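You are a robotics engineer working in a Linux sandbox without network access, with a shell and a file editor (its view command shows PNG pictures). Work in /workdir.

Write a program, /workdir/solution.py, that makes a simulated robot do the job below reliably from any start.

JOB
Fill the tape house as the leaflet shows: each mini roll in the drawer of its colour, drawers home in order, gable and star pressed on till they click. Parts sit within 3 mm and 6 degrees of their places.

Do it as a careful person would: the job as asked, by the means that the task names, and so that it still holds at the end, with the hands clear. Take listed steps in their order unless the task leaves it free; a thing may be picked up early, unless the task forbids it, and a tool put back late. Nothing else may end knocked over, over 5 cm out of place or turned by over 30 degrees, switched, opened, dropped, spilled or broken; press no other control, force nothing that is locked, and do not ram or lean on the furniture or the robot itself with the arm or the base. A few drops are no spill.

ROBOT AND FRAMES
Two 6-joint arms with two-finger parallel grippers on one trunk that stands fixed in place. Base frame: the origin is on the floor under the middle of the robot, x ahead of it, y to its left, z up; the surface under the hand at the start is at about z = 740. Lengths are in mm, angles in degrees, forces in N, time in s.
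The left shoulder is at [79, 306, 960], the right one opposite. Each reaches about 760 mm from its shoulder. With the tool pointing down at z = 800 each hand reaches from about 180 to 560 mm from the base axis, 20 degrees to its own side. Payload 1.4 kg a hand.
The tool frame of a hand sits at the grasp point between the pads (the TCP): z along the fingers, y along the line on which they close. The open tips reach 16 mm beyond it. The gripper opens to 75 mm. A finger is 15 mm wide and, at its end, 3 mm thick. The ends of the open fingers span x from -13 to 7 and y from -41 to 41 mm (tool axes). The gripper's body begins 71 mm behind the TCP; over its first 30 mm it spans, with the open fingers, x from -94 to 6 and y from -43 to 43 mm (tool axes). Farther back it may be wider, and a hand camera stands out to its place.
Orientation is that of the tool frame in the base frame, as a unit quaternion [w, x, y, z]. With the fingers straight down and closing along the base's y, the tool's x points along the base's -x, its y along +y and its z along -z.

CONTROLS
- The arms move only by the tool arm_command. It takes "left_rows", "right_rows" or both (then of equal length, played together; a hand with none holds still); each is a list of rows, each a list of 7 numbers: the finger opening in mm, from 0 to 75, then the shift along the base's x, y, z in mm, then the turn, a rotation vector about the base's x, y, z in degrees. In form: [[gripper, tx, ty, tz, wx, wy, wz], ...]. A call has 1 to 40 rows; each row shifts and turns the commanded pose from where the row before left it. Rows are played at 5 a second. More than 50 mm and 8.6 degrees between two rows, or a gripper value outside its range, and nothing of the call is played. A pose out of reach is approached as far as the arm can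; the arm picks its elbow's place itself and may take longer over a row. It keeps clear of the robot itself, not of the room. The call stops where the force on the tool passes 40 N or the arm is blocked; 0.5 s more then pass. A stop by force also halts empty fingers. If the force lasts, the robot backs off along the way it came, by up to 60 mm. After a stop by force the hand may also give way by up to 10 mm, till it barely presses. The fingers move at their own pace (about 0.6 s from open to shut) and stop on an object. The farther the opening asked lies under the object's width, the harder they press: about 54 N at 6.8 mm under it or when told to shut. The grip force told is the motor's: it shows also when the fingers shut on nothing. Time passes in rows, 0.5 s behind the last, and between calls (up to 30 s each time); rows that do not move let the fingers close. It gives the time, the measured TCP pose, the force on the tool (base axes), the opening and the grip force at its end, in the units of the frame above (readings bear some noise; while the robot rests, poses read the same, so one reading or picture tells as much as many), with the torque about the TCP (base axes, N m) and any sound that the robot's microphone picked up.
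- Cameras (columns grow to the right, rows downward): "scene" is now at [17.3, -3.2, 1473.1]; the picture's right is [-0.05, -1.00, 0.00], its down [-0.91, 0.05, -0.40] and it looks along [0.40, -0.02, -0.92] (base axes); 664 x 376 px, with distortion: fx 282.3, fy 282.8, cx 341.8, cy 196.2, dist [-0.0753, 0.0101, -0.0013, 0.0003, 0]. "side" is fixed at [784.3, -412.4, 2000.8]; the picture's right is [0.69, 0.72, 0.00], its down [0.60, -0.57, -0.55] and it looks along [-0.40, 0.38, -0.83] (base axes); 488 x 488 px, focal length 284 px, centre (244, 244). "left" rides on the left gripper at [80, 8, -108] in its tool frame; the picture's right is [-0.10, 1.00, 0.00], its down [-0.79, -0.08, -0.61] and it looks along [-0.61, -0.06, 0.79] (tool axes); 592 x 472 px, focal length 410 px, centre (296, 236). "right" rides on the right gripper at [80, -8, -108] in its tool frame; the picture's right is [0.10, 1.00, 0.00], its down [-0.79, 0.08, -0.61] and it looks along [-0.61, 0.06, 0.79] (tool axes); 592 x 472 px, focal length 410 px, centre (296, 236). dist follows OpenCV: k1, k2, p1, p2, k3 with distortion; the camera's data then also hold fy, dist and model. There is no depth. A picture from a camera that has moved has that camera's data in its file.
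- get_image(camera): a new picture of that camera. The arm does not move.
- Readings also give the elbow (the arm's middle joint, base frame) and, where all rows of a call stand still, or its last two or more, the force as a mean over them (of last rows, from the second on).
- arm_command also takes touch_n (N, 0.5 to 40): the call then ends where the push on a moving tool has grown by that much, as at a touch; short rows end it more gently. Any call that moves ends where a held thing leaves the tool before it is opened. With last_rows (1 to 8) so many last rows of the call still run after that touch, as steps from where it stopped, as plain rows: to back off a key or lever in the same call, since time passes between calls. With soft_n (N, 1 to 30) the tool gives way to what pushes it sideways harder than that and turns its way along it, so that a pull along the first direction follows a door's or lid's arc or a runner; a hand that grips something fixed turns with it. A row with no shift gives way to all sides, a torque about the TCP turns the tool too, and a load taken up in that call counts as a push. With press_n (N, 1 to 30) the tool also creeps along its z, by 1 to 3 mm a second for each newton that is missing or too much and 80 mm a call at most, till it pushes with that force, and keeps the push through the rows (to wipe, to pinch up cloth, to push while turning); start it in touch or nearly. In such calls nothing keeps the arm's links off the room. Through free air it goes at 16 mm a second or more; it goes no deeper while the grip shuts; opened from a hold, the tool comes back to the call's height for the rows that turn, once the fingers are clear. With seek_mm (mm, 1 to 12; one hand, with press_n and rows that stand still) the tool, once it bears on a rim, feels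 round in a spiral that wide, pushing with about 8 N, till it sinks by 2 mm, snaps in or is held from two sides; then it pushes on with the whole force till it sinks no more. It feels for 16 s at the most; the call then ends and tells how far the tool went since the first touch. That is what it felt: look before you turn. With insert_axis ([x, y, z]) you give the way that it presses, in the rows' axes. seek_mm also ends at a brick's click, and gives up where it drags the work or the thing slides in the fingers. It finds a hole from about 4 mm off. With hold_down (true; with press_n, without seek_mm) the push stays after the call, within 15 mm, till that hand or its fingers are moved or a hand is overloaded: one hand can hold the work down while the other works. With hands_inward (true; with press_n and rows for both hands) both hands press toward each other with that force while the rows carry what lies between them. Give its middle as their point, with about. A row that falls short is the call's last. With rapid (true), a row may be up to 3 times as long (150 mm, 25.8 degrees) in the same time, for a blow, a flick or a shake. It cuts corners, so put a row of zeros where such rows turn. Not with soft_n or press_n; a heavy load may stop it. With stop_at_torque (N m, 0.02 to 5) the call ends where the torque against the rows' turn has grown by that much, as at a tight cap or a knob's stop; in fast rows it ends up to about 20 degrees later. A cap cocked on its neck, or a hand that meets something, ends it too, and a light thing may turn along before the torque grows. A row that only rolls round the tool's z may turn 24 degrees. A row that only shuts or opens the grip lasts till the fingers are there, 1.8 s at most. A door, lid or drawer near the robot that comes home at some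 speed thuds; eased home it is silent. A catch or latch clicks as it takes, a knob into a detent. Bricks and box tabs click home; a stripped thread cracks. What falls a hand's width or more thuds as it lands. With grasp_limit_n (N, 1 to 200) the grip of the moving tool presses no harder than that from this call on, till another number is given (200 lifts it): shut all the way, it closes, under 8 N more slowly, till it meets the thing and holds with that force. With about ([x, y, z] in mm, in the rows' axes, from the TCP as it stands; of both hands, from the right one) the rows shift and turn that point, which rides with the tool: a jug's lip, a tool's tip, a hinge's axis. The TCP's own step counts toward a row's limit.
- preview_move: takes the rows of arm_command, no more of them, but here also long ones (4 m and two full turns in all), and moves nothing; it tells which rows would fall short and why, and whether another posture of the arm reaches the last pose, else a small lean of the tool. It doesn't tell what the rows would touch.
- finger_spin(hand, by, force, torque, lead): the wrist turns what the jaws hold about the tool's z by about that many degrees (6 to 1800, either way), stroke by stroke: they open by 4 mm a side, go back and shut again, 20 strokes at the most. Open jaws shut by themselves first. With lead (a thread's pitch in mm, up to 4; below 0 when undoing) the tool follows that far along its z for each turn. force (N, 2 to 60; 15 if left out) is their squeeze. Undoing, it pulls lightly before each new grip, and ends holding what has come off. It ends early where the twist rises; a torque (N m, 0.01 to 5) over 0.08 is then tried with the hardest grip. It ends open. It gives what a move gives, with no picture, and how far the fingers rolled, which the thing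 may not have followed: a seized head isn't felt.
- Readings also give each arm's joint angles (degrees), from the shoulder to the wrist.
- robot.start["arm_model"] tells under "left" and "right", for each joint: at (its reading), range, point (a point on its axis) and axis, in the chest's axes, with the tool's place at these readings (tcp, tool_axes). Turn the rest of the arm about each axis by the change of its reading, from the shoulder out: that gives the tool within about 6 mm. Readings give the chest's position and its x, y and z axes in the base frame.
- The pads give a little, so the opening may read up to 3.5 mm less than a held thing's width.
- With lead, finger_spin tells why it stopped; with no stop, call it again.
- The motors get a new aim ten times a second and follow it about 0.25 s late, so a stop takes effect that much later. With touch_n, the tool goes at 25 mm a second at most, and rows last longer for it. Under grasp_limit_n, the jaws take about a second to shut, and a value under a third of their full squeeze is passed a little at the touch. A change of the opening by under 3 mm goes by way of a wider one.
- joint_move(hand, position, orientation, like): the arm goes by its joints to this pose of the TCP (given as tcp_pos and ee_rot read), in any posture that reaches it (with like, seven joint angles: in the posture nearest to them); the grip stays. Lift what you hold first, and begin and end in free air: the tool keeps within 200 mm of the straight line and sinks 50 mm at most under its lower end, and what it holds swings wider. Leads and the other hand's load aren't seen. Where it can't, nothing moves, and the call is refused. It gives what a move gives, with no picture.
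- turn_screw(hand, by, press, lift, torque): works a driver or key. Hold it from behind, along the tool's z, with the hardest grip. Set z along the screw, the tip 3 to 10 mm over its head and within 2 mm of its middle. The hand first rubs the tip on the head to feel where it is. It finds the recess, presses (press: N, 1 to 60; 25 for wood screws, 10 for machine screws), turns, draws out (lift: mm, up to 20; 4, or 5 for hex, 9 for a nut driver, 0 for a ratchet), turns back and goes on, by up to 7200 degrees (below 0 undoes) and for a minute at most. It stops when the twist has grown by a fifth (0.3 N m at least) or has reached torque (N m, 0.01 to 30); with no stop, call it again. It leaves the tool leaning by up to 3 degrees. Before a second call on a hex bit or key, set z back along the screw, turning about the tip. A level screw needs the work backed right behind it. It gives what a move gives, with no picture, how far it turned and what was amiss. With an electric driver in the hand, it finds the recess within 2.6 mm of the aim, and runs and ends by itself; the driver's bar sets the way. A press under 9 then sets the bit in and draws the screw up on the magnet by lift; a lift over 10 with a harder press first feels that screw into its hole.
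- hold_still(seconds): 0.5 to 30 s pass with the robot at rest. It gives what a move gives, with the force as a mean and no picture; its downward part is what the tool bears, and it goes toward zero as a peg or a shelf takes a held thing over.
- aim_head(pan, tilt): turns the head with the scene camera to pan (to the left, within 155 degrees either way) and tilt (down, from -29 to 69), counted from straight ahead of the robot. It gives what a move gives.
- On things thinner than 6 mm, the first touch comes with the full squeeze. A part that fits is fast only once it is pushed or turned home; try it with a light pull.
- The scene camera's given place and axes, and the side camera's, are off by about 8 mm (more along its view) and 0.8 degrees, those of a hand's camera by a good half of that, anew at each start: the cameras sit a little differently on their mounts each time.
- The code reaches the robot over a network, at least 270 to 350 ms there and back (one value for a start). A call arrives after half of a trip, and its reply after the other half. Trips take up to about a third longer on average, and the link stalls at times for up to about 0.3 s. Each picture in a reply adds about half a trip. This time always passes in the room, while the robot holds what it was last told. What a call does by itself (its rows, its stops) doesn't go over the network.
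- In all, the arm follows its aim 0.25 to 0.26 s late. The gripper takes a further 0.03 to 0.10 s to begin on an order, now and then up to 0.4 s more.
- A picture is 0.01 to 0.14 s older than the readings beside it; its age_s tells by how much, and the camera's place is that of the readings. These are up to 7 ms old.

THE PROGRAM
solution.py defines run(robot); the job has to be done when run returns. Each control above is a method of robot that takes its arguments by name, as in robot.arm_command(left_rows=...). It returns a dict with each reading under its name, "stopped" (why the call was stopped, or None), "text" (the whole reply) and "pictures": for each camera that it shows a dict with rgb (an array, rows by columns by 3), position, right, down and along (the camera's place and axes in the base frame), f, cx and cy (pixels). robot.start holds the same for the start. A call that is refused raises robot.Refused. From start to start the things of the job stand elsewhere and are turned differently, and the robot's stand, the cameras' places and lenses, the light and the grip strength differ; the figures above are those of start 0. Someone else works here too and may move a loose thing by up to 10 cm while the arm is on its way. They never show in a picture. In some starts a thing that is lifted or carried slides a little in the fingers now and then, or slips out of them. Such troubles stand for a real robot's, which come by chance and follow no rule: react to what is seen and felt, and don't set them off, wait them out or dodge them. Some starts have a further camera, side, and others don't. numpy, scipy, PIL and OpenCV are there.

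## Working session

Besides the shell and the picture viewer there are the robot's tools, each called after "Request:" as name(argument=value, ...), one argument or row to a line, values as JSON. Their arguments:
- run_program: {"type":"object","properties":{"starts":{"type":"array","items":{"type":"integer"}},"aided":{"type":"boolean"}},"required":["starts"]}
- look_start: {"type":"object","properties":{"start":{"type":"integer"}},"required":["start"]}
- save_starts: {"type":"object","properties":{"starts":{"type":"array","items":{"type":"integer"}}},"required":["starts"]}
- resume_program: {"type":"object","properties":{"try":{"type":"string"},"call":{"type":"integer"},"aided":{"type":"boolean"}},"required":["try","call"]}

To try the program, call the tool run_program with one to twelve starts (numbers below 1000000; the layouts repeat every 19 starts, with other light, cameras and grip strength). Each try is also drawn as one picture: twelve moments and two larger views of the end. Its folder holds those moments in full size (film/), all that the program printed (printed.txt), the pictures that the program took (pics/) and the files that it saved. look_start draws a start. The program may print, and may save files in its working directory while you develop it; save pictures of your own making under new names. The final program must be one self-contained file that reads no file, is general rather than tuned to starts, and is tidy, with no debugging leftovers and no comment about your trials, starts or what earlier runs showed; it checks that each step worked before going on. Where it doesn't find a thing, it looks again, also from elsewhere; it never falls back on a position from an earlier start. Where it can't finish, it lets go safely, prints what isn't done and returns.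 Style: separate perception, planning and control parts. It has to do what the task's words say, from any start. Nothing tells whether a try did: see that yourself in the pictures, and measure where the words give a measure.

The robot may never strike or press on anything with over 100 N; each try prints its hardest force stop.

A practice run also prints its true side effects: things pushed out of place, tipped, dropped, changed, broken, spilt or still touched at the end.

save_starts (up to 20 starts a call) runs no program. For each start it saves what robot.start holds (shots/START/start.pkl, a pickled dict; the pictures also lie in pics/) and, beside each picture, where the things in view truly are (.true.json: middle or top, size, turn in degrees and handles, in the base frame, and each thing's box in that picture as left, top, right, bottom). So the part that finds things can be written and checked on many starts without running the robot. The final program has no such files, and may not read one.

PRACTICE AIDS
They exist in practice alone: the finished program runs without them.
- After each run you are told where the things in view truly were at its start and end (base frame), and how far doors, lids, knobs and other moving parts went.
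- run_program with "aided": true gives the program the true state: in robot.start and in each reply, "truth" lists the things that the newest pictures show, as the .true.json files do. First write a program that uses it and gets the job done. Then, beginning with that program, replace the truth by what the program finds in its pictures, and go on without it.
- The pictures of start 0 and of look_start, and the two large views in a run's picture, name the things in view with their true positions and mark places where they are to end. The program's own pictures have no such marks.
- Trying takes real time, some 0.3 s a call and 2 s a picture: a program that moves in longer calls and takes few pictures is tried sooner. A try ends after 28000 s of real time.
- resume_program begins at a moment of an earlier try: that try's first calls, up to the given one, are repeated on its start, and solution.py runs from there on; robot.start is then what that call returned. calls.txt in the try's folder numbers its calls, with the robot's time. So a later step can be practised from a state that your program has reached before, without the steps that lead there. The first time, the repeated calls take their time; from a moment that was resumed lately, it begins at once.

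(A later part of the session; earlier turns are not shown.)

```bash
cd /workdir/dev; cat src/85_job.py src/70_control.py; cat e17.py e16.py e9.py
```

```text
# =============================================================================
# The job
# =============================================================================

class Job:
    """The steps of the job. Each starts from the things as they are known, so each can be tried again."""

    def __init__(self, world):
        self.world = world
        self.kit = survey(world)
        self.house = self.kit[HOUSE]
        self.homes = {self.house: WORK_PLACE}

    def work_zone(self):
        return WORK_ZONE, self.house.pose if astray(self.house.pose) < 30 else WORK_PLACE

    def in_work_zone(self, thing):
        return room_among([self.work_zone()], skin_of([thing], np.eye(4))[None])[0] < 0

    def clear(self, thing, shunned=()):
        carry_out(thing, required(plan_clearing(self.world, thing, [self.work_zone(), *shunned]), f"move the {thing}"))

    def slide(self, thing, move):
        """Slides a thing, or else first lifts what is in its way."""
        self.homes.setdefault(thing, thing.pose)
        for blocker in move.blockers:
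            self.clear(blocker, [swept(self.world, thing, move, 40.0)])
        if not move.blockers:
            slide(thing, move)

    def bring_house(self):
        for _ in range(12):
            if astray(self.house.pose) < 22:
                return
            self.slide(self.house, required(plan_house_slide(self.world, self.house), "bring the house within reach"))
        raise Trouble("the house does not come within reach")

    def clear_work_zone(self, but=None):
        for thing in self.world.things:
            if thing.shape in SMALL and not thing.bearer and thing is not but and self.in_work_zone(thing):
                self.clear(thing)

    def fetch(self, thing):
        """Draws a small part nearer, and slides large things out of its way, till it can be taken."""
        for _ in range(14):
            if graspable(self.world, thing):
                return
            move = plan_fetching(self.world, thing)
            if move:
                self.slide(thing, move)
            else:
                self.make_way(*required(plan_way(self.world, thing), f"get at the {thing}"))
        raise Trouble(f"the {thing} does not come within reach")

    def make_way(self, thing, way):
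        home = self.homes.get(thing, thing.pose)
        zones = [way] if thing is self.house else [way, self.work_zone()]

        def score(places):
            return 3.0 * intrusion(zones, thing.shape, places) + 0.2 * displacement(thing.shape, places, home)

        move = plan_slide(self.world, thing, shoves(self.world, thing, home), score, 5.0)
        self.slide(thing, required(move, f"move the {thing} aside"))

    def gather(self):
        """Brings near those small parts that could not be taken with the house at its work place."""
        world = self.world
        parts = [thing for thing in world.things if thing.shape in SMALL and not thing.bearer]
        for thing in sorted(parts, key=lambda thing: remoteness(world, thing.pose[None])[0]):
            if not handy(world, self.house, thing):
                self.fetch(thing)
                self.clear(thing)

    def fill(self, colour):
        world, roll, drawer = self.world, self.kit[ROLL, colour], self.kit[DRAWER, colour]
        if roll.bearer is drawer:
            return
        self.clear_work_zone(but=drawer)
        self.fetch(roll)
        for _ in range(6):
            ready = plan_stowing(world, self.house, drawer)[0] < 60
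            move = ready and plan_drop(world, roll, drawer)
            if move and (move.cost < 60 or at_station(self.house, drawer)):
                yaw = yaw_of(inverse(drawer.pose) @ move.goal)
                pick(move.arm, roll, move.grasp)
                return drop_in(move.arm, drawer, yaw)
            if ready and at_station(self.house, drawer):
                self.clear(roll)
            else:
                self.present(drawer)
        raise Trouble(f"the {roll} and its drawer do not come together")

    def centre(self, colour):
        roll, drawer = self.kit[ROLL, colour], self.kit[DRAWER, colour]
        for allowed in (1.5, 1.7, 1.9):
            if np.linalg.norm(off_aim(roll)) < allowed:
                return
            arm, seat = required(plan_centring(self.world, drawer, off_aim(roll)), f"centre the {roll}")
            centre(arm, roll, seat)

    def present(self, drawer):
        self.fetch(drawer)
        move = plan_station(self.world, self.house, drawer)
        if move:
            carry_out(drawer, move)
        else:
            self.clear(drawer)

    def stow(self, colour):
        world, drawer = self.world, self.kit[DRAWER, colour]
        if drawer.bearer is not self.house:
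            self.bring_house()
            self.fill(colour)
            self.centre(colour)
            for _ in range(3):
                if plan_stowing(world, self.house, drawer)[0] > 60:
                    self.present(drawer)
            _, arm, side = plan_stowing(world, self.house, drawer)
            pick(required(arm, f"put the {drawer} in"), drawer, STOWING_GRASP)
            Entry(arm, self.house, side).run()
        arm = min(world.arms, key=lambda one: gap(one.pose, drawer.pose))
        push_home(arm, self.house, drawer)

    def mount(self, part, bearer):
        """Puts the gable or the star on its bearer."""
        world = self.world
        for _ in range(8):
            move = plan_mounting(world, part, bearer)
            if move and move.cost < 110:
                break
            offering = plan_offering(world, part, bearer)
            making_room = offering or plan_making_room(world, self.house, part, bearer)
            if making_room is None:
                break
            self.slide(part.bearer if offering else self.house, making_room)
        move = required(move, f"take the {part}")
        seat = inverse(bearer.pose) @ move.goal
        pick(move.arm, part, move.grasp, PEG + 12.0)
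        Fitting(move.arm, bearer, seat).run()

    def put_back(self, stand):
        home = self.homes.get(stand, stand.pose)
        for _ in range(8):
            if out_of_place(stand.pose, home) < 1.0:
                return
            self.slide(stand, required(plan_return(self.world, stand, home), f"put the {stand} back"))
        raise Trouble(f"the {stand} does not go back to its place")

    def recover(self):
        """Empties the hands and finds what is missed, so that any step can begin."""
        for arm in self.world.arms:
            if arm.load and arm.opening < arm.grasp.width - 6.0:
                lose(arm)
            if arm.load:
                set_down(arm, required(plan_setting_down(self.world, arm), f"set the {arm.load} down"))
        for thing in self.kit.values():
            if thing.missed >= LOST and not thing.bearer and thing.shape is not LEAFLET:
                find(self.world, thing)

    def persist(self, step, *arguments):
        for left in range(TRIES, -1, -1):
            try:
                self.recover()
                return step(*arguments)
            except Trouble:
                if not left:
                    raise


TRIES = 8
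# =============================================================================
# Control: moving a soft arm with friction in its joints
# =============================================================================

class Trouble(Exception):
    """A step did not go as planned."""


class NoWay(Trouble):
    """No clear way was found; nothing has moved."""


def required(plan, what):
    if plan is None:
        raise Trouble(f"there is no way to {what}")
    return plan


class Arm(ArmModel):
    """Moves one arm. Each joint is aimed ahead of its path by what its friction holds it back."""

    DRAG = np.array([0.26, 0.21, 0.42, 0.41, 0.34, 0.39]) + ArmModel.BACKLASH
    DRAG_BY_LOAD = np.array([0.0, 0.07, 0.0, 0.0, 0.0, 0.0])
    SAG = np.array([0.0, 0.0, 0.14, 0.06, 0.0, 0.0])
    SCATTER = np.array([0.09, 0.2, 0.3, 0.24, 0.14, 0.13])
    STIFFNESS = np.radians([80.0, 80.0, 80.0, 15.0, 10.0, 10.0])  # N m for each degree

    def __init__(self, robot, name, world):
        super().__init__(name, np.round(robot.start["chest position"]), world.estimate)
        self.robot, self.world = robot, world
        self.clicked = False
        self.take(robot.start)
        self.aim = self.joints
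        self.tool_from_camera = inverse(camera_of(robot.start["pictures"][name])) @ self.chain.tool(self.joints)
        self.aim_error = Estimate()
        self.aim_error.add(np.zeros(6), floating(0.7, 0.1))
        self.grip = MAX_OPENING
        self.load = self.grasp = None
        self.mishaps = []  # Tool poses at which something has failed.
        world.arms.append(self)

    def take(self, reply):
        joints = np.delete(reply[f"{self.name}_joint angles"], 2)
        self.read(self.chain.sharpen(joints, reply[f"{self.name}_tcp_pos"]), reply[f"{self.name}_gripper_width"])
        self.clicked |= "snap" in reply.get("heard", "")

    def play(self, aims, grip=None, **options):
        """Plays joint aims, one to a row, with one opening or one for each, and returns the reply."""
        grips = np.broadcast_to(self.grip if grip is None else grip, len(aims)).tolist()
        self.grip = grips[-1]
        targets = self.chain.tool(np.vstack([self.aim, aims]))
        rows = []
        for before, after, opening in zip(targets, targets[1:], grips):
            step = np.r_[after[:3, 3] - before[:3, 3], turn_vector(after[:3, :3] @ before[:3, :3].T)]
            parts = math.ceil(max(np.linalg.norm(step[:3]) / 49.5, np.linalg.norm(step[3:]) / 8.5, 1))
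            rows += [[float(opening), *(step / parts).tolist()]] * parts
        for first in range(0, len(rows), 40):
            reply = self.robot.arm_command(**{f"{self.name}_rows": rows[first:first + 40]}, **options)
            for arm in self.world.arms:
                arm.take(reply)
            if reply["stopped"] or "out of reach" in reply["text"]:
                self.aim = self.joints
                self.aim_error.loosen(np.arange(6), floating(3.0, 0.6))
                raise Trouble(f"the {self.name} arm stopped: {reply['stopped'] or 'out of reach'}")
        self.aim = aims[-1]
        return reply

    def paced(self, tools, speed):
        """The joint angles along a path of tool poses, one for each row, eased in and out."""
        joints = self.solve(tools)
        if slack(joints + (0, 0, 12, 0, 0, 0)).min() < -6.0:
            raise NoWay("a pose is out of reach")
        joints = unstretched(joints)
        ways = np.linalg.norm(np.diff(tools[:, :3, 3], axis=0), axis=1)
        turns = np.linalg.norm(turn_vector(tools[1:, :3, :3] @ tools[:-1, :3, :3].swapaxes(1, 2)), axis=1)
        swings = np.abs(np.diff(joints, axis=0)).max(axis=1)
        progress = np.r_[0.0, np.cumsum(np.maximum(ways, 5.5 * np.maximum(turns, swings)) + 1e-6)]
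        ease = 2 + (speed > 100)
        rows = np.arange(math.ceil(5 * progress[-1] / speed) + ease - 1)
        steps = np.minimum(np.minimum(rows + 1, len(rows) - rows), ease)
        marks = np.cumsum(steps) / steps.sum() * progress[-1]
        return np.stack([np.interp(marks, progress, column) for column in joints.T], axis=1)

    @property
    def angles(self):
        """The joints' readings without their backlash."""
        return self.joints - self.BACKLASH * self.heading

    def led(self, path):
        """The aims that draw the joints along a path. A joint with no way to go keeps its aim."""
        aims, last = [self.aim], self.angles
        for joints, load in zip(path, self.chain.loads(path)):
            moving = np.abs(joints - last) > 0.03
            lead = (self.DRAG + self.DRAG_BY_LOAD * np.abs(load)) * np.sign(joints - last) - self.SAG
            aims.append(np.where(moving, joints + lead, aims[-1]))
            last = np.where(moving, joints, last)
        return np.array(aims[1:])

    def nudge(self, goal, spot, lever):
        """A small correction by as few joints as will do, as each one that moves comes to rest a little off.

        What counts is the place of a spot in the tool's frame, and the turn at a lever's length.
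        """
        centred = step_map(pose(-carry(self.pose, spot)))
        weights = np.repeat([1.0, np.radians(lever)], 3)
        rates = weights[:, None] * (centred @ self.chain.twists(self.frames(self.joints)))
        miss = weights * (centred @ step_map(self.pose) @ to_step(inverse(self.pose) @ goal))
        options = []
        for chosen in itertools.product((0, 1), repeat=6):
            step = np.linalg.lstsq(rates * chosen, miss, rcond=0.02)[0]
            scatter = (rates * chosen * self.SCATTER) ** 2
            options.append((((rates @ step - miss) ** 2).sum() + scatter.sum() + 0.02 * step @ step, step))
        step = min(options[1:], key=lambda option: option[0])[1]
        self.move(unstretched(self.angles + np.outer((0.5, 1.0, 1.0), step)))

    def follow(self, tools, speed=200.0, grip=None, **options):
        return self.move(self.paced(tools, speed), grip, **options)

    def move(self, path, grip=None, touching=False, **options):
        before = self.aim
        reply = self.play(self.led(path), grip, **options)
        if touching:
            self.aim_error.loosen(np.arange(6), floating(1.5, 0.5))
        else:
            self.check_aim(path[-1], self.aim != before)
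        return reply

    def check_aim(self, goal, moved):
        """Rows are relative, so the robot's aim is known only from where free moves come to rest."""
        frames = self.chain.frames(self.aim)
        rates = np.linalg.solve(self.chain.twists(frames), step_map(pose(frames[-1][:3, 3])))
        rates[:, 3:] = rates[:, 3:] @ frames[-1][:3, :3]
        self.aim_error.absorb(rates[moved], (self.angles - goal)[moved], np.diag((1.5 * self.SCATTER[moved]) ** 2))
        self.aim = self.aim + rates @ self.aim_error.mean
        self.aim_error.loosen(np.arange(6), floating(0.12, 0.04))
        self.aim_error.mean[:] = 0.0

    def levers(self, spot):
        """The torque (N m) on each joint for a newton along each axis at a spot."""
        return np.degrees(step_map(pose(-spot)) @ self.chain.twists(self.frames(self.joints)))[:3] / 1000

    def press(self, tool, spot, force):
        """Bears down on a spot with the tool at a pose, and lets up. Each joint is aimed past it by what it gives."""
        levers = -self.levers(spot)[2]
        lead = force * levers / self.STIFFNESS + self.DRAG * np.tanh(levers / 0.03)
        self.aim_error.loosen(np.arange(6), floating(1.5, 0.5))
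        return self.play(self.solve(tool) + np.outer((0.1, 0.25, 0.45, 0.65, 0.85, 1, 1, 1, 0.6, 0.2, 0.05), lead))

    def wipe(self, tool, spot, force):
        """Slides to a pose, bearing down lightly on a spot."""
        levers, way = self.levers(spot), self.solve(tool) - self.angles
        heading = (levers @ way)[:2] / np.linalg.norm((levers @ way)[:2])
        down, along = -force * levers[2] / self.STIFFNESS, 0.5 * force * heading @ levers[:2] / self.STIFFNESS
        self.aim_error.loosen(np.arange(6), floating(0.5, 0.2))
        return self.play(self.angles - self.SAG + down + np.outer(np.arange(8) / 7, way)
                         + np.outer((0, 0.5, 1, 1, 1, 1, 1, 1), along + self.DRAG * np.tanh(way / 0.08)))

    def straight(self, *goals, speed=80.0, **options):
        corners = [self.pose, *goals]
        return self.follow(np.concatenate([between(a, b, 6) for a, b in zip(corners, goals)]), speed, **options)

    @property
    def other(self):
        return next(arm for arm in self.world.arms if arm is not self)

    def travel(self, goal, grip=None, speed=200.0, alone=True):
        if alone:
            self.other.park()
        opening = self.opening if grip is None else max(grip, self.opening)
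        tools = route(Space(self.world, self, with_other_hand=True), self.pose, goal, opening)
        if tools is None:
            self.mishaps.append(goal)
            raise NoWay(f"the {self.name} arm finds no clear way")
        self.follow(tools, speed, grip)

    def set_grip(self, grip, **options):
        return self.play([self.aim], grip, **options)

    def picture(self):
        reply = self.robot.get_image(camera=self.name)
        data = reply["pictures"][self.name]
        self.clicked |= "snap" in reply.get("heard", "")
        self.read(self.chain.solve(camera_of(data) @ self.tool_from_camera), self.opening)
        return Picture(data)

    def look(self, *wanted):
        return self.world.observe(self, self.picture(), wanted)

    def park(self):
        rest = upright(*self.chain.shoulder[:2], 1010.0, 12.0 * self.chain.side) @ shift(190.0) @ FINGERS_DOWN
        if np.abs(self.solve(rest) - self.joints).max() > 8:
            self.travel(rest, alone=False)
def main(robot):
    trace('carry_out','slide','pick','set_down','clasp','release','find','lose','Job.make_way','Job.fetch','Job.bring_house','Job.put_back')
    W=World();L,R=[Arm(robot,h,W) for h in('left','right')]
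    J=Job(W);K=J.kit
    J.persist(J.gather)
    J.persist(J.put_back,K[HOLDER]);J.persist(J.put_back,K[BLOCK])
    for a in W.arms: a.park()
TRIES=3
def main(robot):
    trace('carry_out','slide','pick','set_down','clasp','release','find','lose','Job.make_way','Job.bring_house','Job.mount','Job.put_back','Fitting.run')
    W=World();L,R=[Arm(robot,h,W) for h in('left','right')]
    J=Job(W);K=J.kit
    if not hasattr(robot,'start'):
        for t in list(W.things):
            if t.shape in SMALL: W.remove(t)
    J.persist(J.bring_house)
    J.persist(J.mount,K[GABLE],K[HOUSE]);J.persist(J.put_back,K[HOLDER])
    J.persist(J.mount,K[STAR],K[GABLE]);J.persist(J.put_back,K[BLOCK])
    for a in W.arms: a.park()
TRIES=2
def main(robot):
    trace('carry_out','slide','pick','set_down','drop_in','Entry.run','push_home','clasp','release','Job.fill','Job.stow','find','lose','Job.make_way','Job.fetch','Job.bring_house')
    W=World();L,R=[Arm(robot,h,W) for h in('left','right')]
    J=Job(W);dump(W,'world.pkl');J.persist(J.gather);J.persist(J.bring_house)
    for c in COLOURS[:NC]: J.persist(J.stow,c)
NC=8
TRIES=2
```

```bash
cd /workdir/dev; cat src/50_world.py; cat mock.py; cat rec.py mk.sh
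```

```text
# =============================================================================
# Perception: the things on the table, followed from picture to picture
# =============================================================================

LEAST_SUPPORT = {ROLL: 0.52, DRAWER: 0.46, HOUSE: 0.48, FULL_HOLDER: 0.5, FULL_BLOCK: 0.4, LEAFLET: 0.75,
                 HOLDER: 0.4, BLOCK: 0.4, GABLE: 0.4, STAR: 0.4}
LOST = 5  # A thing that has been missed so often is looked for.
TABLE_SPOTS = box(np.arange(240, 830, 25), np.arange(-725, 726, 25), [TABLE + 12])


class View:
    """A picture, the arm that took it, and the things that have been recognised in it."""

    def __init__(self, world, arm, picture):
        self.world, self.arm, self.picture = world, arm, picture
        self.found = []

    def hands(self):
        back = inverse(self.arm.camera)
        return [part for arm in self.world.arms for part in hand_parts(back @ arm.pose, arm.opening)]

    def screens(self, but=()):
        back = inverse(self.arm.camera)
        return self.hands() + [(thing.shape, back @ thing.pose) for thing in self.world.things
                               if thing not in but and not thing.missed]

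    def guess(self, thing):
        return inverse(self.arm.camera) @ thing.pose

    def rates(self, thing):
        """A thing's step in its own frame, as the camera sees it, for a unit of each unknown."""
        return step_map(inverse(thing.pose)) @ (thing.rates() - self.arm.rates() - self.arm.mount_rates())

    def doubt(self, thing):
        return self.world.estimate.doubt(self.rates(thing))

    def measurement(self, thing, sighting):
        rates, miss, noise = sighting.measurement(self.guess(thing))
        return rates @ self.rates(thing), miss, noise

    def coverage(self, thing):
        """About how many pixels of a thing's edges lie in the picture."""
        points = carry(self.guess(thing), thing.shape.points[::3])
        inside = self.picture.sees(points, ()) & (points[:, 2] < SIGHT + 100)
        return thing.shape.solids.radius * (inside * self.picture.focal / points[:, 2]).mean()

    def white(self):
        """The tint of the table, which is nearly grey."""
        points = carry(inverse(self.arm.camera), TABLE_SPOTS)
        points = points[self.picture.sees(points, self.screens())]
        colours = self.picture.at(self.picture.rgb, self.picture.pixels(points)) if len(points) else np.zeros((0, 3))
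        colours = colours[colours.max(axis=1) < 250]
        return np.median(-np.diff(np.log(colours + 8.0)), axis=0) if len(colours) > 10 else np.zeros(2)

    def tint(self, sighting):
        colour = sighting.colour()
        return None if colour is None else -np.diff(colour) - self.white

    def vividness(self, sighting):
        """How much support a small part may lack, as its colour is too full to be that of wood or of the table."""
        tint = self.tint(sighting) if sighting.shape in SMALL else None
        return 0.0 if tint is None else np.clip(np.linalg.norm(tint) - 0.45, 0.0, 0.14)


class World:
    """Keeps the list of things, and brings it up to date with each picture."""

    def __init__(self):
        self.estimate = Estimate()
        self.arms, self.things, self.spare_slots = [], [], []
        self.unseen = np.ones(len(TABLE_SPOTS))
        self.rims = {}

    def create(self, shape):
        slot = self.spare_slots.pop() if self.spare_slots else self.estimate.add(np.zeros(6), np.zeros(6))
        self.things.append(Thing(shape, self.estimate, slot))
        return self.things[-1]

    def remove(self, thing):
        for borne in self.borne_by(thing):
            self.remove(borne)
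        self.things.remove(thing)
        self.spare_slots.append(thing.slot)

    def borne_by(self, bearer):
        return [thing for thing in self.things if thing.bearer is bearer]

    def family(self, thing):
        """A thing and all that it bears."""
        return [thing, *(member for borne in self.borne_by(thing) for member in self.family(borne))]

    def shows(self, thing):
        """Whether the last picture showed a thing, or else the part that stands in it."""
        return any(member.sighting for member in (self.family(thing) if thing.shape in (HOLDER, BLOCK) else [thing]))

    def sought_as(self, thing):
        """The shape by which a thing is found anew."""
        full = [shape for shape, (stand, _, _) in STANDS.items() if stand is thing.shape]
        return full[0] if full and self.borne_by(thing) else thing.shape

    def of(self, shape):
        return [thing for thing in self.things if thing.shape is shape]

    def observe(self, arm, picture, wanted=()):
        """Follows the known things in a picture, and searches it for missed things and for the wanted shapes."""
        view = View(self, arm, picture)
        arm.forget_wander()
        for thing in self.things:
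            thing.sighting = None
        sizes = {thing: view.coverage(thing) * (0.3 if thing.shape in SMALL and thing.root.shape is HOUSE else 1)
                 for thing in self.things}
        for thing in sorted(self.things, key=sizes.get, reverse=True)[:10]:
            if sizes[thing] > 3:
                self.follow(view, thing)
        missed = [self.sought_as(thing) for thing in self.things if thing.missed and not thing.bearer]
        for shape in FINDERS:
            if shape in (*wanted, *missed):
                self.discover(view, shape)
        if wanted and not any(thing.name for thing in self.things):
            self.note_rim(view)
        if wanted:
            points = carry(inverse(arm.camera), TABLE_SPOTS)
            self.unseen *= 1 - 0.8 * plainness(points) * covered(picture, points, view.screens())
        for thing in list(self.things):
            if thing in self.things and not (thing.name or thing.bearer) and thing.missed >= min(3, thing.seen):
                self.remove(thing)
        return view

    def note_rim(self, view):
        side = view.arm.chain.side
        rim = find_rim(view.picture, view.arm.camera, view.picture.silhouettes(view.hands(), 12), side)
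        if rim[0] > max(4.0, 0.7 * self.rims.get(side, [0])[0]):
            self.rims[side] = rim

    def inside_rims(self, points):
        """How far points are from the table's sides, beyond which there may be walls."""
        ways = [side * (offset + slant * points[..., 0] - points[..., 1])
                for side, (_, offset, slant) in self.rims.items()]
        return np.min(ways + [np.full(points.shape[:-1], 1000.0)], axis=0)

    def calibrate(self, arm, picture):
        """Learns how the camera sits on its mount, from where the empty fingers show."""
        shape = joined(*((FINGERS[side], shift(y=side * arm.opening / 2)) for side in FINGERS))
        rates = -step_map(inverse(arm.pose)) @ arm.mount_rates()
        guess = inverse(arm.mount)
        sighting = Sighting(picture, shape, guess, self.estimate.doubt(rates), ())
        if sighting.support > 0.4:
            own, miss, noise = sighting.measurement(guess)
            self.estimate.absorb(own @ rates, miss, noise)
        return sighting.support > 0.4

    def follow(self, view, thing):
        shape = self.sought_as(thing)
        guess, doubt = view.guess(thing), view.doubt(thing)
        screens = view.screens(but=self.family(thing) if shape in STANDS else [thing])
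        if np.trace(doubt[:2, :2]) > 14.0 ** 2:
            return
        sighting = Sighting(view.picture, shape, guess, doubt, screens)
        if sighting.share < 0.18 and len(sighting.shown) < (30 if thing.bearer else 70):
            return
        least, held = LEAST_SUPPORT[shape], thing.root in self.arms
        plain = (sighting.share > 0.45 or len(sighting.shown) > 150) and sighting.distance < 0.85 * SIGHT
        if (plain or held) and sighting.support < least + 0.15:
            second = Sighting(view.picture, shape, guess, doubt + np.diag(thing.apparent(thing.play) ** 2), screens)
            if second.support > max(least, sighting.support + 0.1):
                sighting = second
                thing.loosen(thing.play)
        lopsided = sighting.balance < 0.4 * least and (thing.shape in SMALL or sighting.support < least + 0.05)
        if sighting.support < least - max(0.12 * (plain or held), view.vividness(sighting)) or lopsided:
            thing.missed += plain
            return
        if thing.shape is HOUSE and not thing.name:
            twin = Sighting(view.picture, HOUSE, FINDERS[HOUSE].twins(sighting.pose)[1], doubt, screens)
            thing.side_votes[::2] += [one.support * one.evidence for one in (sighting, twin)]
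            if thing.side_votes[2] > 1.1 * thing.side_votes[0]:
                return self.remove(thing)
        if self.estimate.surprise(*view.measurement(thing, sighting)) > 30:
            if not plain and not held:
                return
            self.estimate.loosen(view.arm.slot[ArmModel.WANDER], 2 * ArmModel.WANDER_SPREAD)
            thing.loosen(thing.play / 4 + floating(0.3, 0.3) * bool(thing.bearer))
        self.accept(view, thing, sighting)

    def accept(self, view, thing, sighting):
        self.estimate.absorb(*view.measurement(thing, sighting))
        thing.sighting, thing.seen, thing.missed = sighting, thing.seen + 1, 0
        view.found.append(thing)
        if thing.bearer or thing.shape not in SMALL:
            return
        tint = view.tint(sighting)
        if tint is not None and sighting.share > 0.4:
            thing.tints.append(tint)
        if thing.shape is DRAWER:
            thing.side_votes += sighting.knob_votes()
            thing.spin(90 * thing.side_votes.argmax())

    def discover(self, view, shape):
        finder, picture = FINDERS[shape], view.picture
        hidden = picture.silhouettes(view.hands(), 12)
        hidden |= picture.silhouettes([(thing.shape, view.guess(thing)) for thing in view.found], 2)
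        back = inverse(view.arm.camera)
        for candidate in back @ np.reshape(finder.candidates(picture, view.arm.camera, hidden), (-1, 4, 4)):
            place = self.on_table(view.arm.camera, candidate, finder)
            if any(overlapping(shape, place, other.shape, other.pose) for other in view.found):
                continue
            thing = self.create(shape)
            sighting = self.first_sighting(view, thing, place, finder)
            if sighting is None:
                self.remove(thing)
                continue
            self.accept(view, thing, sighting)
            if shape in STANDS:
                thing.shape, part, seat = STANDS[shape]
                view.found.append(self.create(part))
                view.found[-1].put(thing, seat, floating(0.3, 0.3), floating(0.5, 1.0))
            self.identify(view, thing)
            if shape not in SMALL:
                break

    @staticmethod
    def on_table(camera, seen, finder):
        """The pose on the table that shows its outline where a pose in the camera's frame does."""
        place = camera @ seen @ finder.middle
        ray = carry(place, (0, 0, finder.level)) - camera[:3, 3]
        spot = camera[:3, 3] + ray * (TABLE + finder.level - camera[2, 3]) / ray[2]
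        return upright(*spot[:2], TABLE, yaw_of(place)) @ inverse(finder.middle)

    def first_sighting(self, view, thing, place, finder):
        """Fits a newly created thing near a candidate's place; None unless it plainly is there."""
        shape, tries = thing.shape, []
        screens = view.hands() + [(other.shape, view.guess(other)) for other in self.things if other is not thing
                                  and not other.missed and (other in view.found or other.shape is not shape)]
        loose = sliding(150.0, 0.0 if shape is ROLL else 0.5 * finder.yaws[1])
        known = [yaw_of(other.pose) for other in self.things if other.name and self.sought_as(other) is shape]
        twins = sorted(finder.twins(place), key=lambda twin: abs(wrap(yaw_of(twin) - (known or [0.0])[0])))
        for twin in twins[:1 + (shape is HOUSE)]:
            thing.put(None, twin, loose)
            doubt, guess = view.doubt(thing), view.guess(thing)
            middle = finder.middle @ shift(z=finder.level)
            ray = (guess @ middle)[:3, 3] @ guess[:3, :3]
            across = np.linalg.svd(ray[None])[2][1:] @ step_map(inverse(middle))[:3]
            noise = ((2.0 if shape is FULL_HOLDER else 0.8) * finder.cell) ** 2 * np.eye(2)
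            doubt -= doubt @ across.T @ np.linalg.solve(across @ doubt @ across.T + noise, across @ doubt)
            tries.append((Sighting(view.picture, shape, guess, doubt, screens), twin))
        sighting, twin = max(tries, key=lambda one: one[0].support * one[0].evidence)
        least = LEAST_SUPPORT[shape] + 0.7 * max(0.0, 0.55 - sighting.share) - view.vividness(sighting)
        if sighting.support < least or sighting.balance < 0.7 * least or sighting.share < 0.3:
            return None
        thing.put(None, self.on_table(view.arm.camera, sighting.pose, finder), loose * (1, 1, 1, 1, 1, 3))
        return sighting if self.estimate.surprise(*view.measurement(thing, sighting)) < 25 else None

    def identify(self, view, new):
        """If a discovered thing is one that is already listed, that one takes its place."""
        others = sorted((thing for thing in self.of(new.shape) if thing is not new),
                        key=lambda thing: gap(thing.pose, new.pose))
        old = next((thing for thing in others if thing.colour == new.colour
                    or gap(thing.pose, new.pose) < 22 and not thing.bearer), None)
        if old is None and (new.colour or new.shape not in SMALL) and not any(thing.name for thing in others):
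            return
        if old and old not in view.found and old.root not in self.arms:
            same = self.merge(old, new)
            if same or old.missed or not old.name or not old.bearer and gap(old.pose, new.pose) < 130:
                old.slot, new.slot = new.slot, old.slot
                old.bearer, old.seat, old.play, old.side_votes = None, new.seat, new.play, new.side_votes
                old.sighting, old.seen, old.missed = new.sighting, old.seen * same + 1, 0
                old.tints = old.tints * same + new.tints
                view.found.append(old)
        self.remove(new)
        view.found[:] = [thing for thing in view.found if thing in self.things]

    def merge(self, old, new):
        """Takes two things as standing at the same place, if that is believable."""
        rates = (step_map(pose(-new.pose[:3, 3])) @ (new.rates() - old.rates()))[:2]
        measurement = rates, (old.pose - new.pose)[:2, 3], 1.5 ** 2 * np.eye(2)
        if old.bearer or self.estimate.surprise(*measurement) > 16:
            return False
        self.estimate.absorb(*measurement)
        new.side_votes += np.roll(old.side_votes, -round((yaw_of(new.pose) - yaw_of(old.pose)) / 90))
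        if new.shape is DRAWER:
            new.spin(90 * new.side_votes.argmax())
        return True

    def coloured(self, shape):
        """The surest thing of a shape for each colour that has been found."""
        return {thing.colour: thing for thing in sorted(self.of(shape), key=lambda thing: thing.seen)}


def plainness(points):
    """How well small things can be made out at points in a camera's frame, from 0 to 1."""
    return (2.0 - points[..., 2] / (0.5 * SIGHT)).clip(0, 1)


def covered(picture, points, screens):
    """Which spots on the table a picture shows, with some room around them."""
    pixels = picture.pixels(points)
    margin = 30 * picture.focal / points[:, 2:].clip(20)
    inside = ((pixels > margin) & (pixels < picture.size - margin)).all(axis=1)
    return inside & picture.sees(points, screens)


def overlapping(shape, place, other_shape, other_place):
    """Whether two things could not both stand where they do."""
    points = carry(inverse(other_place) @ place, shape.skin)
    return other_shape.bulk.distance(points).min() < -5.0
# planning-level mock: python3 mock.py exp.py layouts... [-v] [-j seed]
import sys,glob,pickle,os,time,traceback,types
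os.environ['OPENBLAS_NUM_THREADS']='1'
import numpy as np
def source(L):
    for p in('014','010','009','008'):
        f='/workdir/runs/%s_start%d/world.pkl'%(p,L)
        if os.path.exists(f): return f
SRC=''.join(open(f).read()+'\n\n' for f in sorted(glob.glob('/workdir/dev/src/*.py')))+open('/workdir/dev/rec.py').read()
def build(L,exp,verbose=False,seed=0):
    G={'__name__':'m'};src=SRC+open('/workdir/dev/'+exp).read();open('/tmp/mock_src%d.py'%os.getpid(),'w').write(src)
    exec(compile(src,'/tmp/mock_src%d.py'%os.getpid(),'exec'),G);g=types.SimpleNamespace(**G)
    T,F,rims=pickle.load(open(source(L),'rb'));LOG=G['LOG']=[]
    def note(*a):
        if str(a[0]).startswith('   '): return
        LOG.append(' '.join(map(str,a)))
        if verbose: print('%.0f'%time.process_time(),LOG[-1])
    G['note']=note;G['print']=note;G['dump']=lambda*a:0
    A=g.Arm;rng=np.random.default_rng(seed)
    def init(s,robot,name,world):
        g.ArmModel.__init__(s,name,np.array([0,0,960.]),world.estimate);s.world=world;s.load=s.grasp=None;s.mishaps=[];s.grip=0;s.pending=0;s.robot=robot;s.force=np.zeros(3)
        if not seed: world.estimate.mean[s.slot]=F[len(world.arms)]
        s.read(s.chain.solve(g.upright(*s.chain.shoulder[:2],1010.,0)@g.shift(200.)@g.FINGERS_DOWN),0);s.aim=s.joints;world.arms.append(s)
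    def follow(s,tools,speed=200,grip=None,**o):
        q=s.solve(tools)
        if g.slack(q).min()<0: raise g.Trouble('MOCK limit %s'%q[g.slack(q).argmin()])
        s.read(q[-1],s.opening if grip is None else grip);s.aim=s.joints;s.clicked=True;return {'text':'','heard':'snap','stopped':None}
    def set_grip(s,grip,**o): s.opening=grip or s.pending;s.pending=s.pending*bool(grip)
    def look(s,*w):
        for t in s.world.things: t.sighting=types.SimpleNamespace(support=1,share=1);t.missed=0
    A.__init__,A.follow,A.set_grip,A.look=init,follow,set_grip,look
    A.check_aim=lambda *a:0;A.move=lambda s,q,*a,**k:s.read(q[-1],s.opening)
    A.play=lambda s,*a,**k:{'heard':'snap','stopped':None}
    g.Entry.lodge=lambda s:s.feel(g.NOSED_IN);g.Arm.press=lambda *a:{"text":"click"}
    cl=G['clasp']
    def clasp(arm,thing,grasp,*a): arm.pending=grasp.width;cl(arm,thing,grasp,*a)
    G['clasp']=clasp
    SH={'drawer':g.DRAWER,'roll':g.ROLL,'house':g.HOUSE,'gable':g.GABLE,'star':g.STAR,'holder':g.HOLDER,'block':g.BLOCK,'leaflet':g.LEAFLET,"gable's rest":g.HOLDER,"star's block":g.BLOCK}
    def survey(W):
        G['WW']=W;W.rims=rims;kit={};TT=list(T)
        if L==17: TT=[t for t in TT if t[1][0,3]<770 or t[0]!="drawer"];TT.append(('drawer',g.upright(801,296,740,61)@g.shift(6),2,'purple',0))
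        common=g.shift(*rng.normal(size=2)*5*bool(seed))
        for n,P,seen,c,_ in TT:
            t=W.create(SH[n]);t.seen=seen;t.put_on_table(common@P@g.upright(*rng.normal(size=2)*2*bool(seed),0,rng.normal()*2*bool(seed)),g.sliding(1,1));t.name=n
            if t.shape in g.SMALL: t.name=None;t.tints=[] if isinstance(c,str) or c is None else [c];t.name=c if isinstance(c,str) else t.colour;kit[t.shape,t.name]=t
            else: kit[t.shape]=t
        for sh in g.SMALL:   # old dumps: repair colours
            ts=[t for t in W.of(sh) if kit.get((sh,t.name)) is not t or t.name is None];cs=[c for c in g.COLOURS if (sh,c) not in kit]
            for t,c in zip(ts,cs): t.name=c;kit[sh,c]=t
        for st,p,seat in g.STANDS.values(): kit[p].put(kit[st],seat,g.floating(.1,.1))
        if g.LEAFLET not in kit: note('no leaflet')
        return kit
    G['survey']=survey
    return G
def one(a):
    L,exp,v,seed=a;t=time.process_time();G=build(L,exp,v,seed);err=''
    try: G['main'](types.SimpleNamespace(Refused=KeyError))
    except G['Trouble'] as e: err='TROUBLE '+str(e)
    except Exception: err=traceback.format_exc()[-700:]
    import top,cv2;cv2.imwrite('/tmp/top%d.png'%L,top.top(G,G['WW'],title='L%d %s'%(L,err[:70])))
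    log=G['LOG'];cnt=lambda w:sum(l.startswith(w) for l in log)
    return 'L%d/%d cpu%.0f carry%d slide%d stow%d !!%d %s %s'%(L,seed,time.process_time()-t,cnt('carry_out'),100*sum(l.startswith('slide') and ' w0 ' in l and ('drawer' in l[:22] or 'roll' in l[:22]) for l in log)+cnt('slide'),cnt('run'),cnt('!!'),err,[l for l in log if l.startswith(('Not done','!!'))][-1:] if not err else '')
if __name__=='__main__':
    a=sys.argv[2:];v='-v' in a;seed=int(a[a.index('-j')+1]) if '-j' in a else 0
    Ls=[int(x) for x in (a[:a.index('-j')] if '-j' in a else a) if x.isdigit()] or range(19)
    if v: [print(one((L,sys.argv[1],v,seed))) for L in Ls]
    else:
        from multiprocessing import Pool
        for r in Pool(2).imap(one,[(L,sys.argv[1],v,seed) for L in Ls]): print(r,flush=True)


# ---- dev only: recorder ----
import pickle, time, traceback, zlib
np.set_printoptions(precision=1, suppress=True, linewidth=200)
class Rec:
    def __init__(s, robot):
        s.robot = robot; s.start = robot.start; s.Refused = robot.Refused; s.n = 0; s.t = 0
        s.f = open('log.pkl', 'wb'); s.out = open('notes.txt', 'w'); s.put('start', {}, robot.start)
    def put(s, name, kw, r):
        d = {k: v for k, v in r.items() if k not in ('arm_model', 'pictures')}
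        d['pictures'] = {c: {k: (zlib.crc32(np.ascontiguousarray(v).tobytes()) if k == 'rgb' else v) for k, v in p.items()} for c, p in r.get('pictures', {}).items()}
        s.last = r; s.t = r.get('t', s.t)
        pickle.dump((name, kw, d), s.f); s.f.flush()
    def note(s, *a):
        print('[%d %.0f]' % (s.n, s.t), *a, file=s.out, flush=True)
    def __getattr__(s, name):
        def call(**kw):
            r = getattr(s.robot, name)(**kw); s.n += 1; s.put(name, kw, r); return r
        return call
def true_pose(t):
    return upright(t['centre'][0], t['centre'][1], 740, t['yaw'] + 90.) @ shift({'little drawer': 6, 'plywood house': -41.7}.get(t['name'], 0))
def run(robot):
    global REC, note
    REC = robot if hasattr(type(robot), 'note') else Rec(robot); note = REC.note
    try: main(REC)
    except Exception:
        note(traceback.format_exc()); print(traceback.format_exc().splitlines()[-1])
    print('calls', REC.n, 't', REC.t, 'cpu %.0f' % time.process_time())
def dump(world, name):
    pickle.dump(([(NOUNS[t.shape],t.pose,t.seen,t.colour,t.side_votes) for t in world.things],[a.faults for a in world.arms],world.rims),open(name,'wb'))
def _short(a):
    if isinstance(a,Thing): return str(a)
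    if isinstance(a,Arm): return a.name
    if isinstance(a,Move): return 'Move(%s c%.0f w%.0f tilt%.0f tw%.0f@%.0f -> %s yaw%.0f %s)'%(a.arm.name,a.cost,a.grasp.width,180-lean_of(a.grasp.seat),yaw_of(a.grasp.displacement),a.grasp.seat[1,3],a.goal[:2,3].round(),yaw_of(a.goal),[str(b) for b in a.blockers])
    if isinstance(a,Grasp): return 'Grasp(w%.0f tilt%.0f)'%(a.width,180-lean_of(a.seat))
    return a if isinstance(a,(str,int,float)) else ''
def _traced(name,f):
    def g(*a,**k):
        note(name,*[s for s in map(_short,a) if s!=''])
        return f(*a,**k)
    return g
def trace(*names):
    for n in names:
        if '.' in n: c,m=n.split('.');setattr(globals()[c],m,_traced(m,getattr(globals()[c],m)))
        else: globals()[n]=_traced(n,globals()[n])
_watch=watch
def watch(arm,*things,**k):
    try: _watch(arm,*things,**k)
    finally: note('   see',*['%s %s m%d%s'%(t,'%.2f/%.2f'%(t.sighting.support,t.sighting.share) if t.sighting else None,t.missed,' '+str(to_step(inverse(t.seat)@t.place)) if t.bearer else '') for t in things])
_straight=Arm.straight
def straight(s,*goals,**k):
    r=_straight(s,*goals,**k);e=to_step(pose(-goals[-1][:3,3])@s.pose@inverse(goals[-1])@pose(goals[-1][:3,3]))
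    note('   str err',e,'w%.1f'%s.opening,r.get('heard',''));return r
Arm.straight=straight
_Tinit=Trouble.__init__
def _ti(s,*a): note('!!',*a);_Tinit(s,*a)
Trouble.__init__=_ti
_nudge=Arm.nudge
def nudge(s,goal,spot,lever):
    e=lambda:(carry(s.pose,spot)-carry(goal,spot));a=s.aim;b=e();_nudge(s,goal,spot,lever);note('   nudge',b,'->',e(),'J',[k+1 for k in range(6) if abs(s.aim-a)[k]>1e-6])
Arm.nudge=nudge
_feel=Entry.feel
def feel(s,*st):
    r=_feel(s,*st);note('   feel',st[-1],'-> %.1f'%r[0],np.array(r[1]));return r
Entry.feel=feel
_press=Arm.press
def press(s,tool,spot,force):
    r=_press(s,tool,spot,force);note('   press',force,'|'.join(l for l in r['text'].split('\n') if not l.startswith(('left','right','chest','head','t:'))));return r
Arm.press=press
_flook=Fitting.look
def flook(s):
    try: _flook(s)
    finally: note('   fit',to_step(inverse(s.bearer.pose@s.seat)@s.part.pose))
Fitting.look=flook
_off=off_aim
def off_aim(r):
    note('   off_aim',_off(r));return _off(r)
_wipe=Arm.wipe
def wipe(s,tool,spot,force):
    b=s.pose;r=_wipe(s,tool,spot,force);note('   wipe asked',(tool-b)[:3,3],'went',(s.pose-b)[:3,3],r.get('heard',''));return r
Arm.wipe=wipe
cd /workdir; (for f in dev/src/*.py; do cat $f; echo; echo; done; for f in rec.py "$@"; do cat dev/$f; done) > solution.py; python3 -c "import solution" && rm -rf __pycache__
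```

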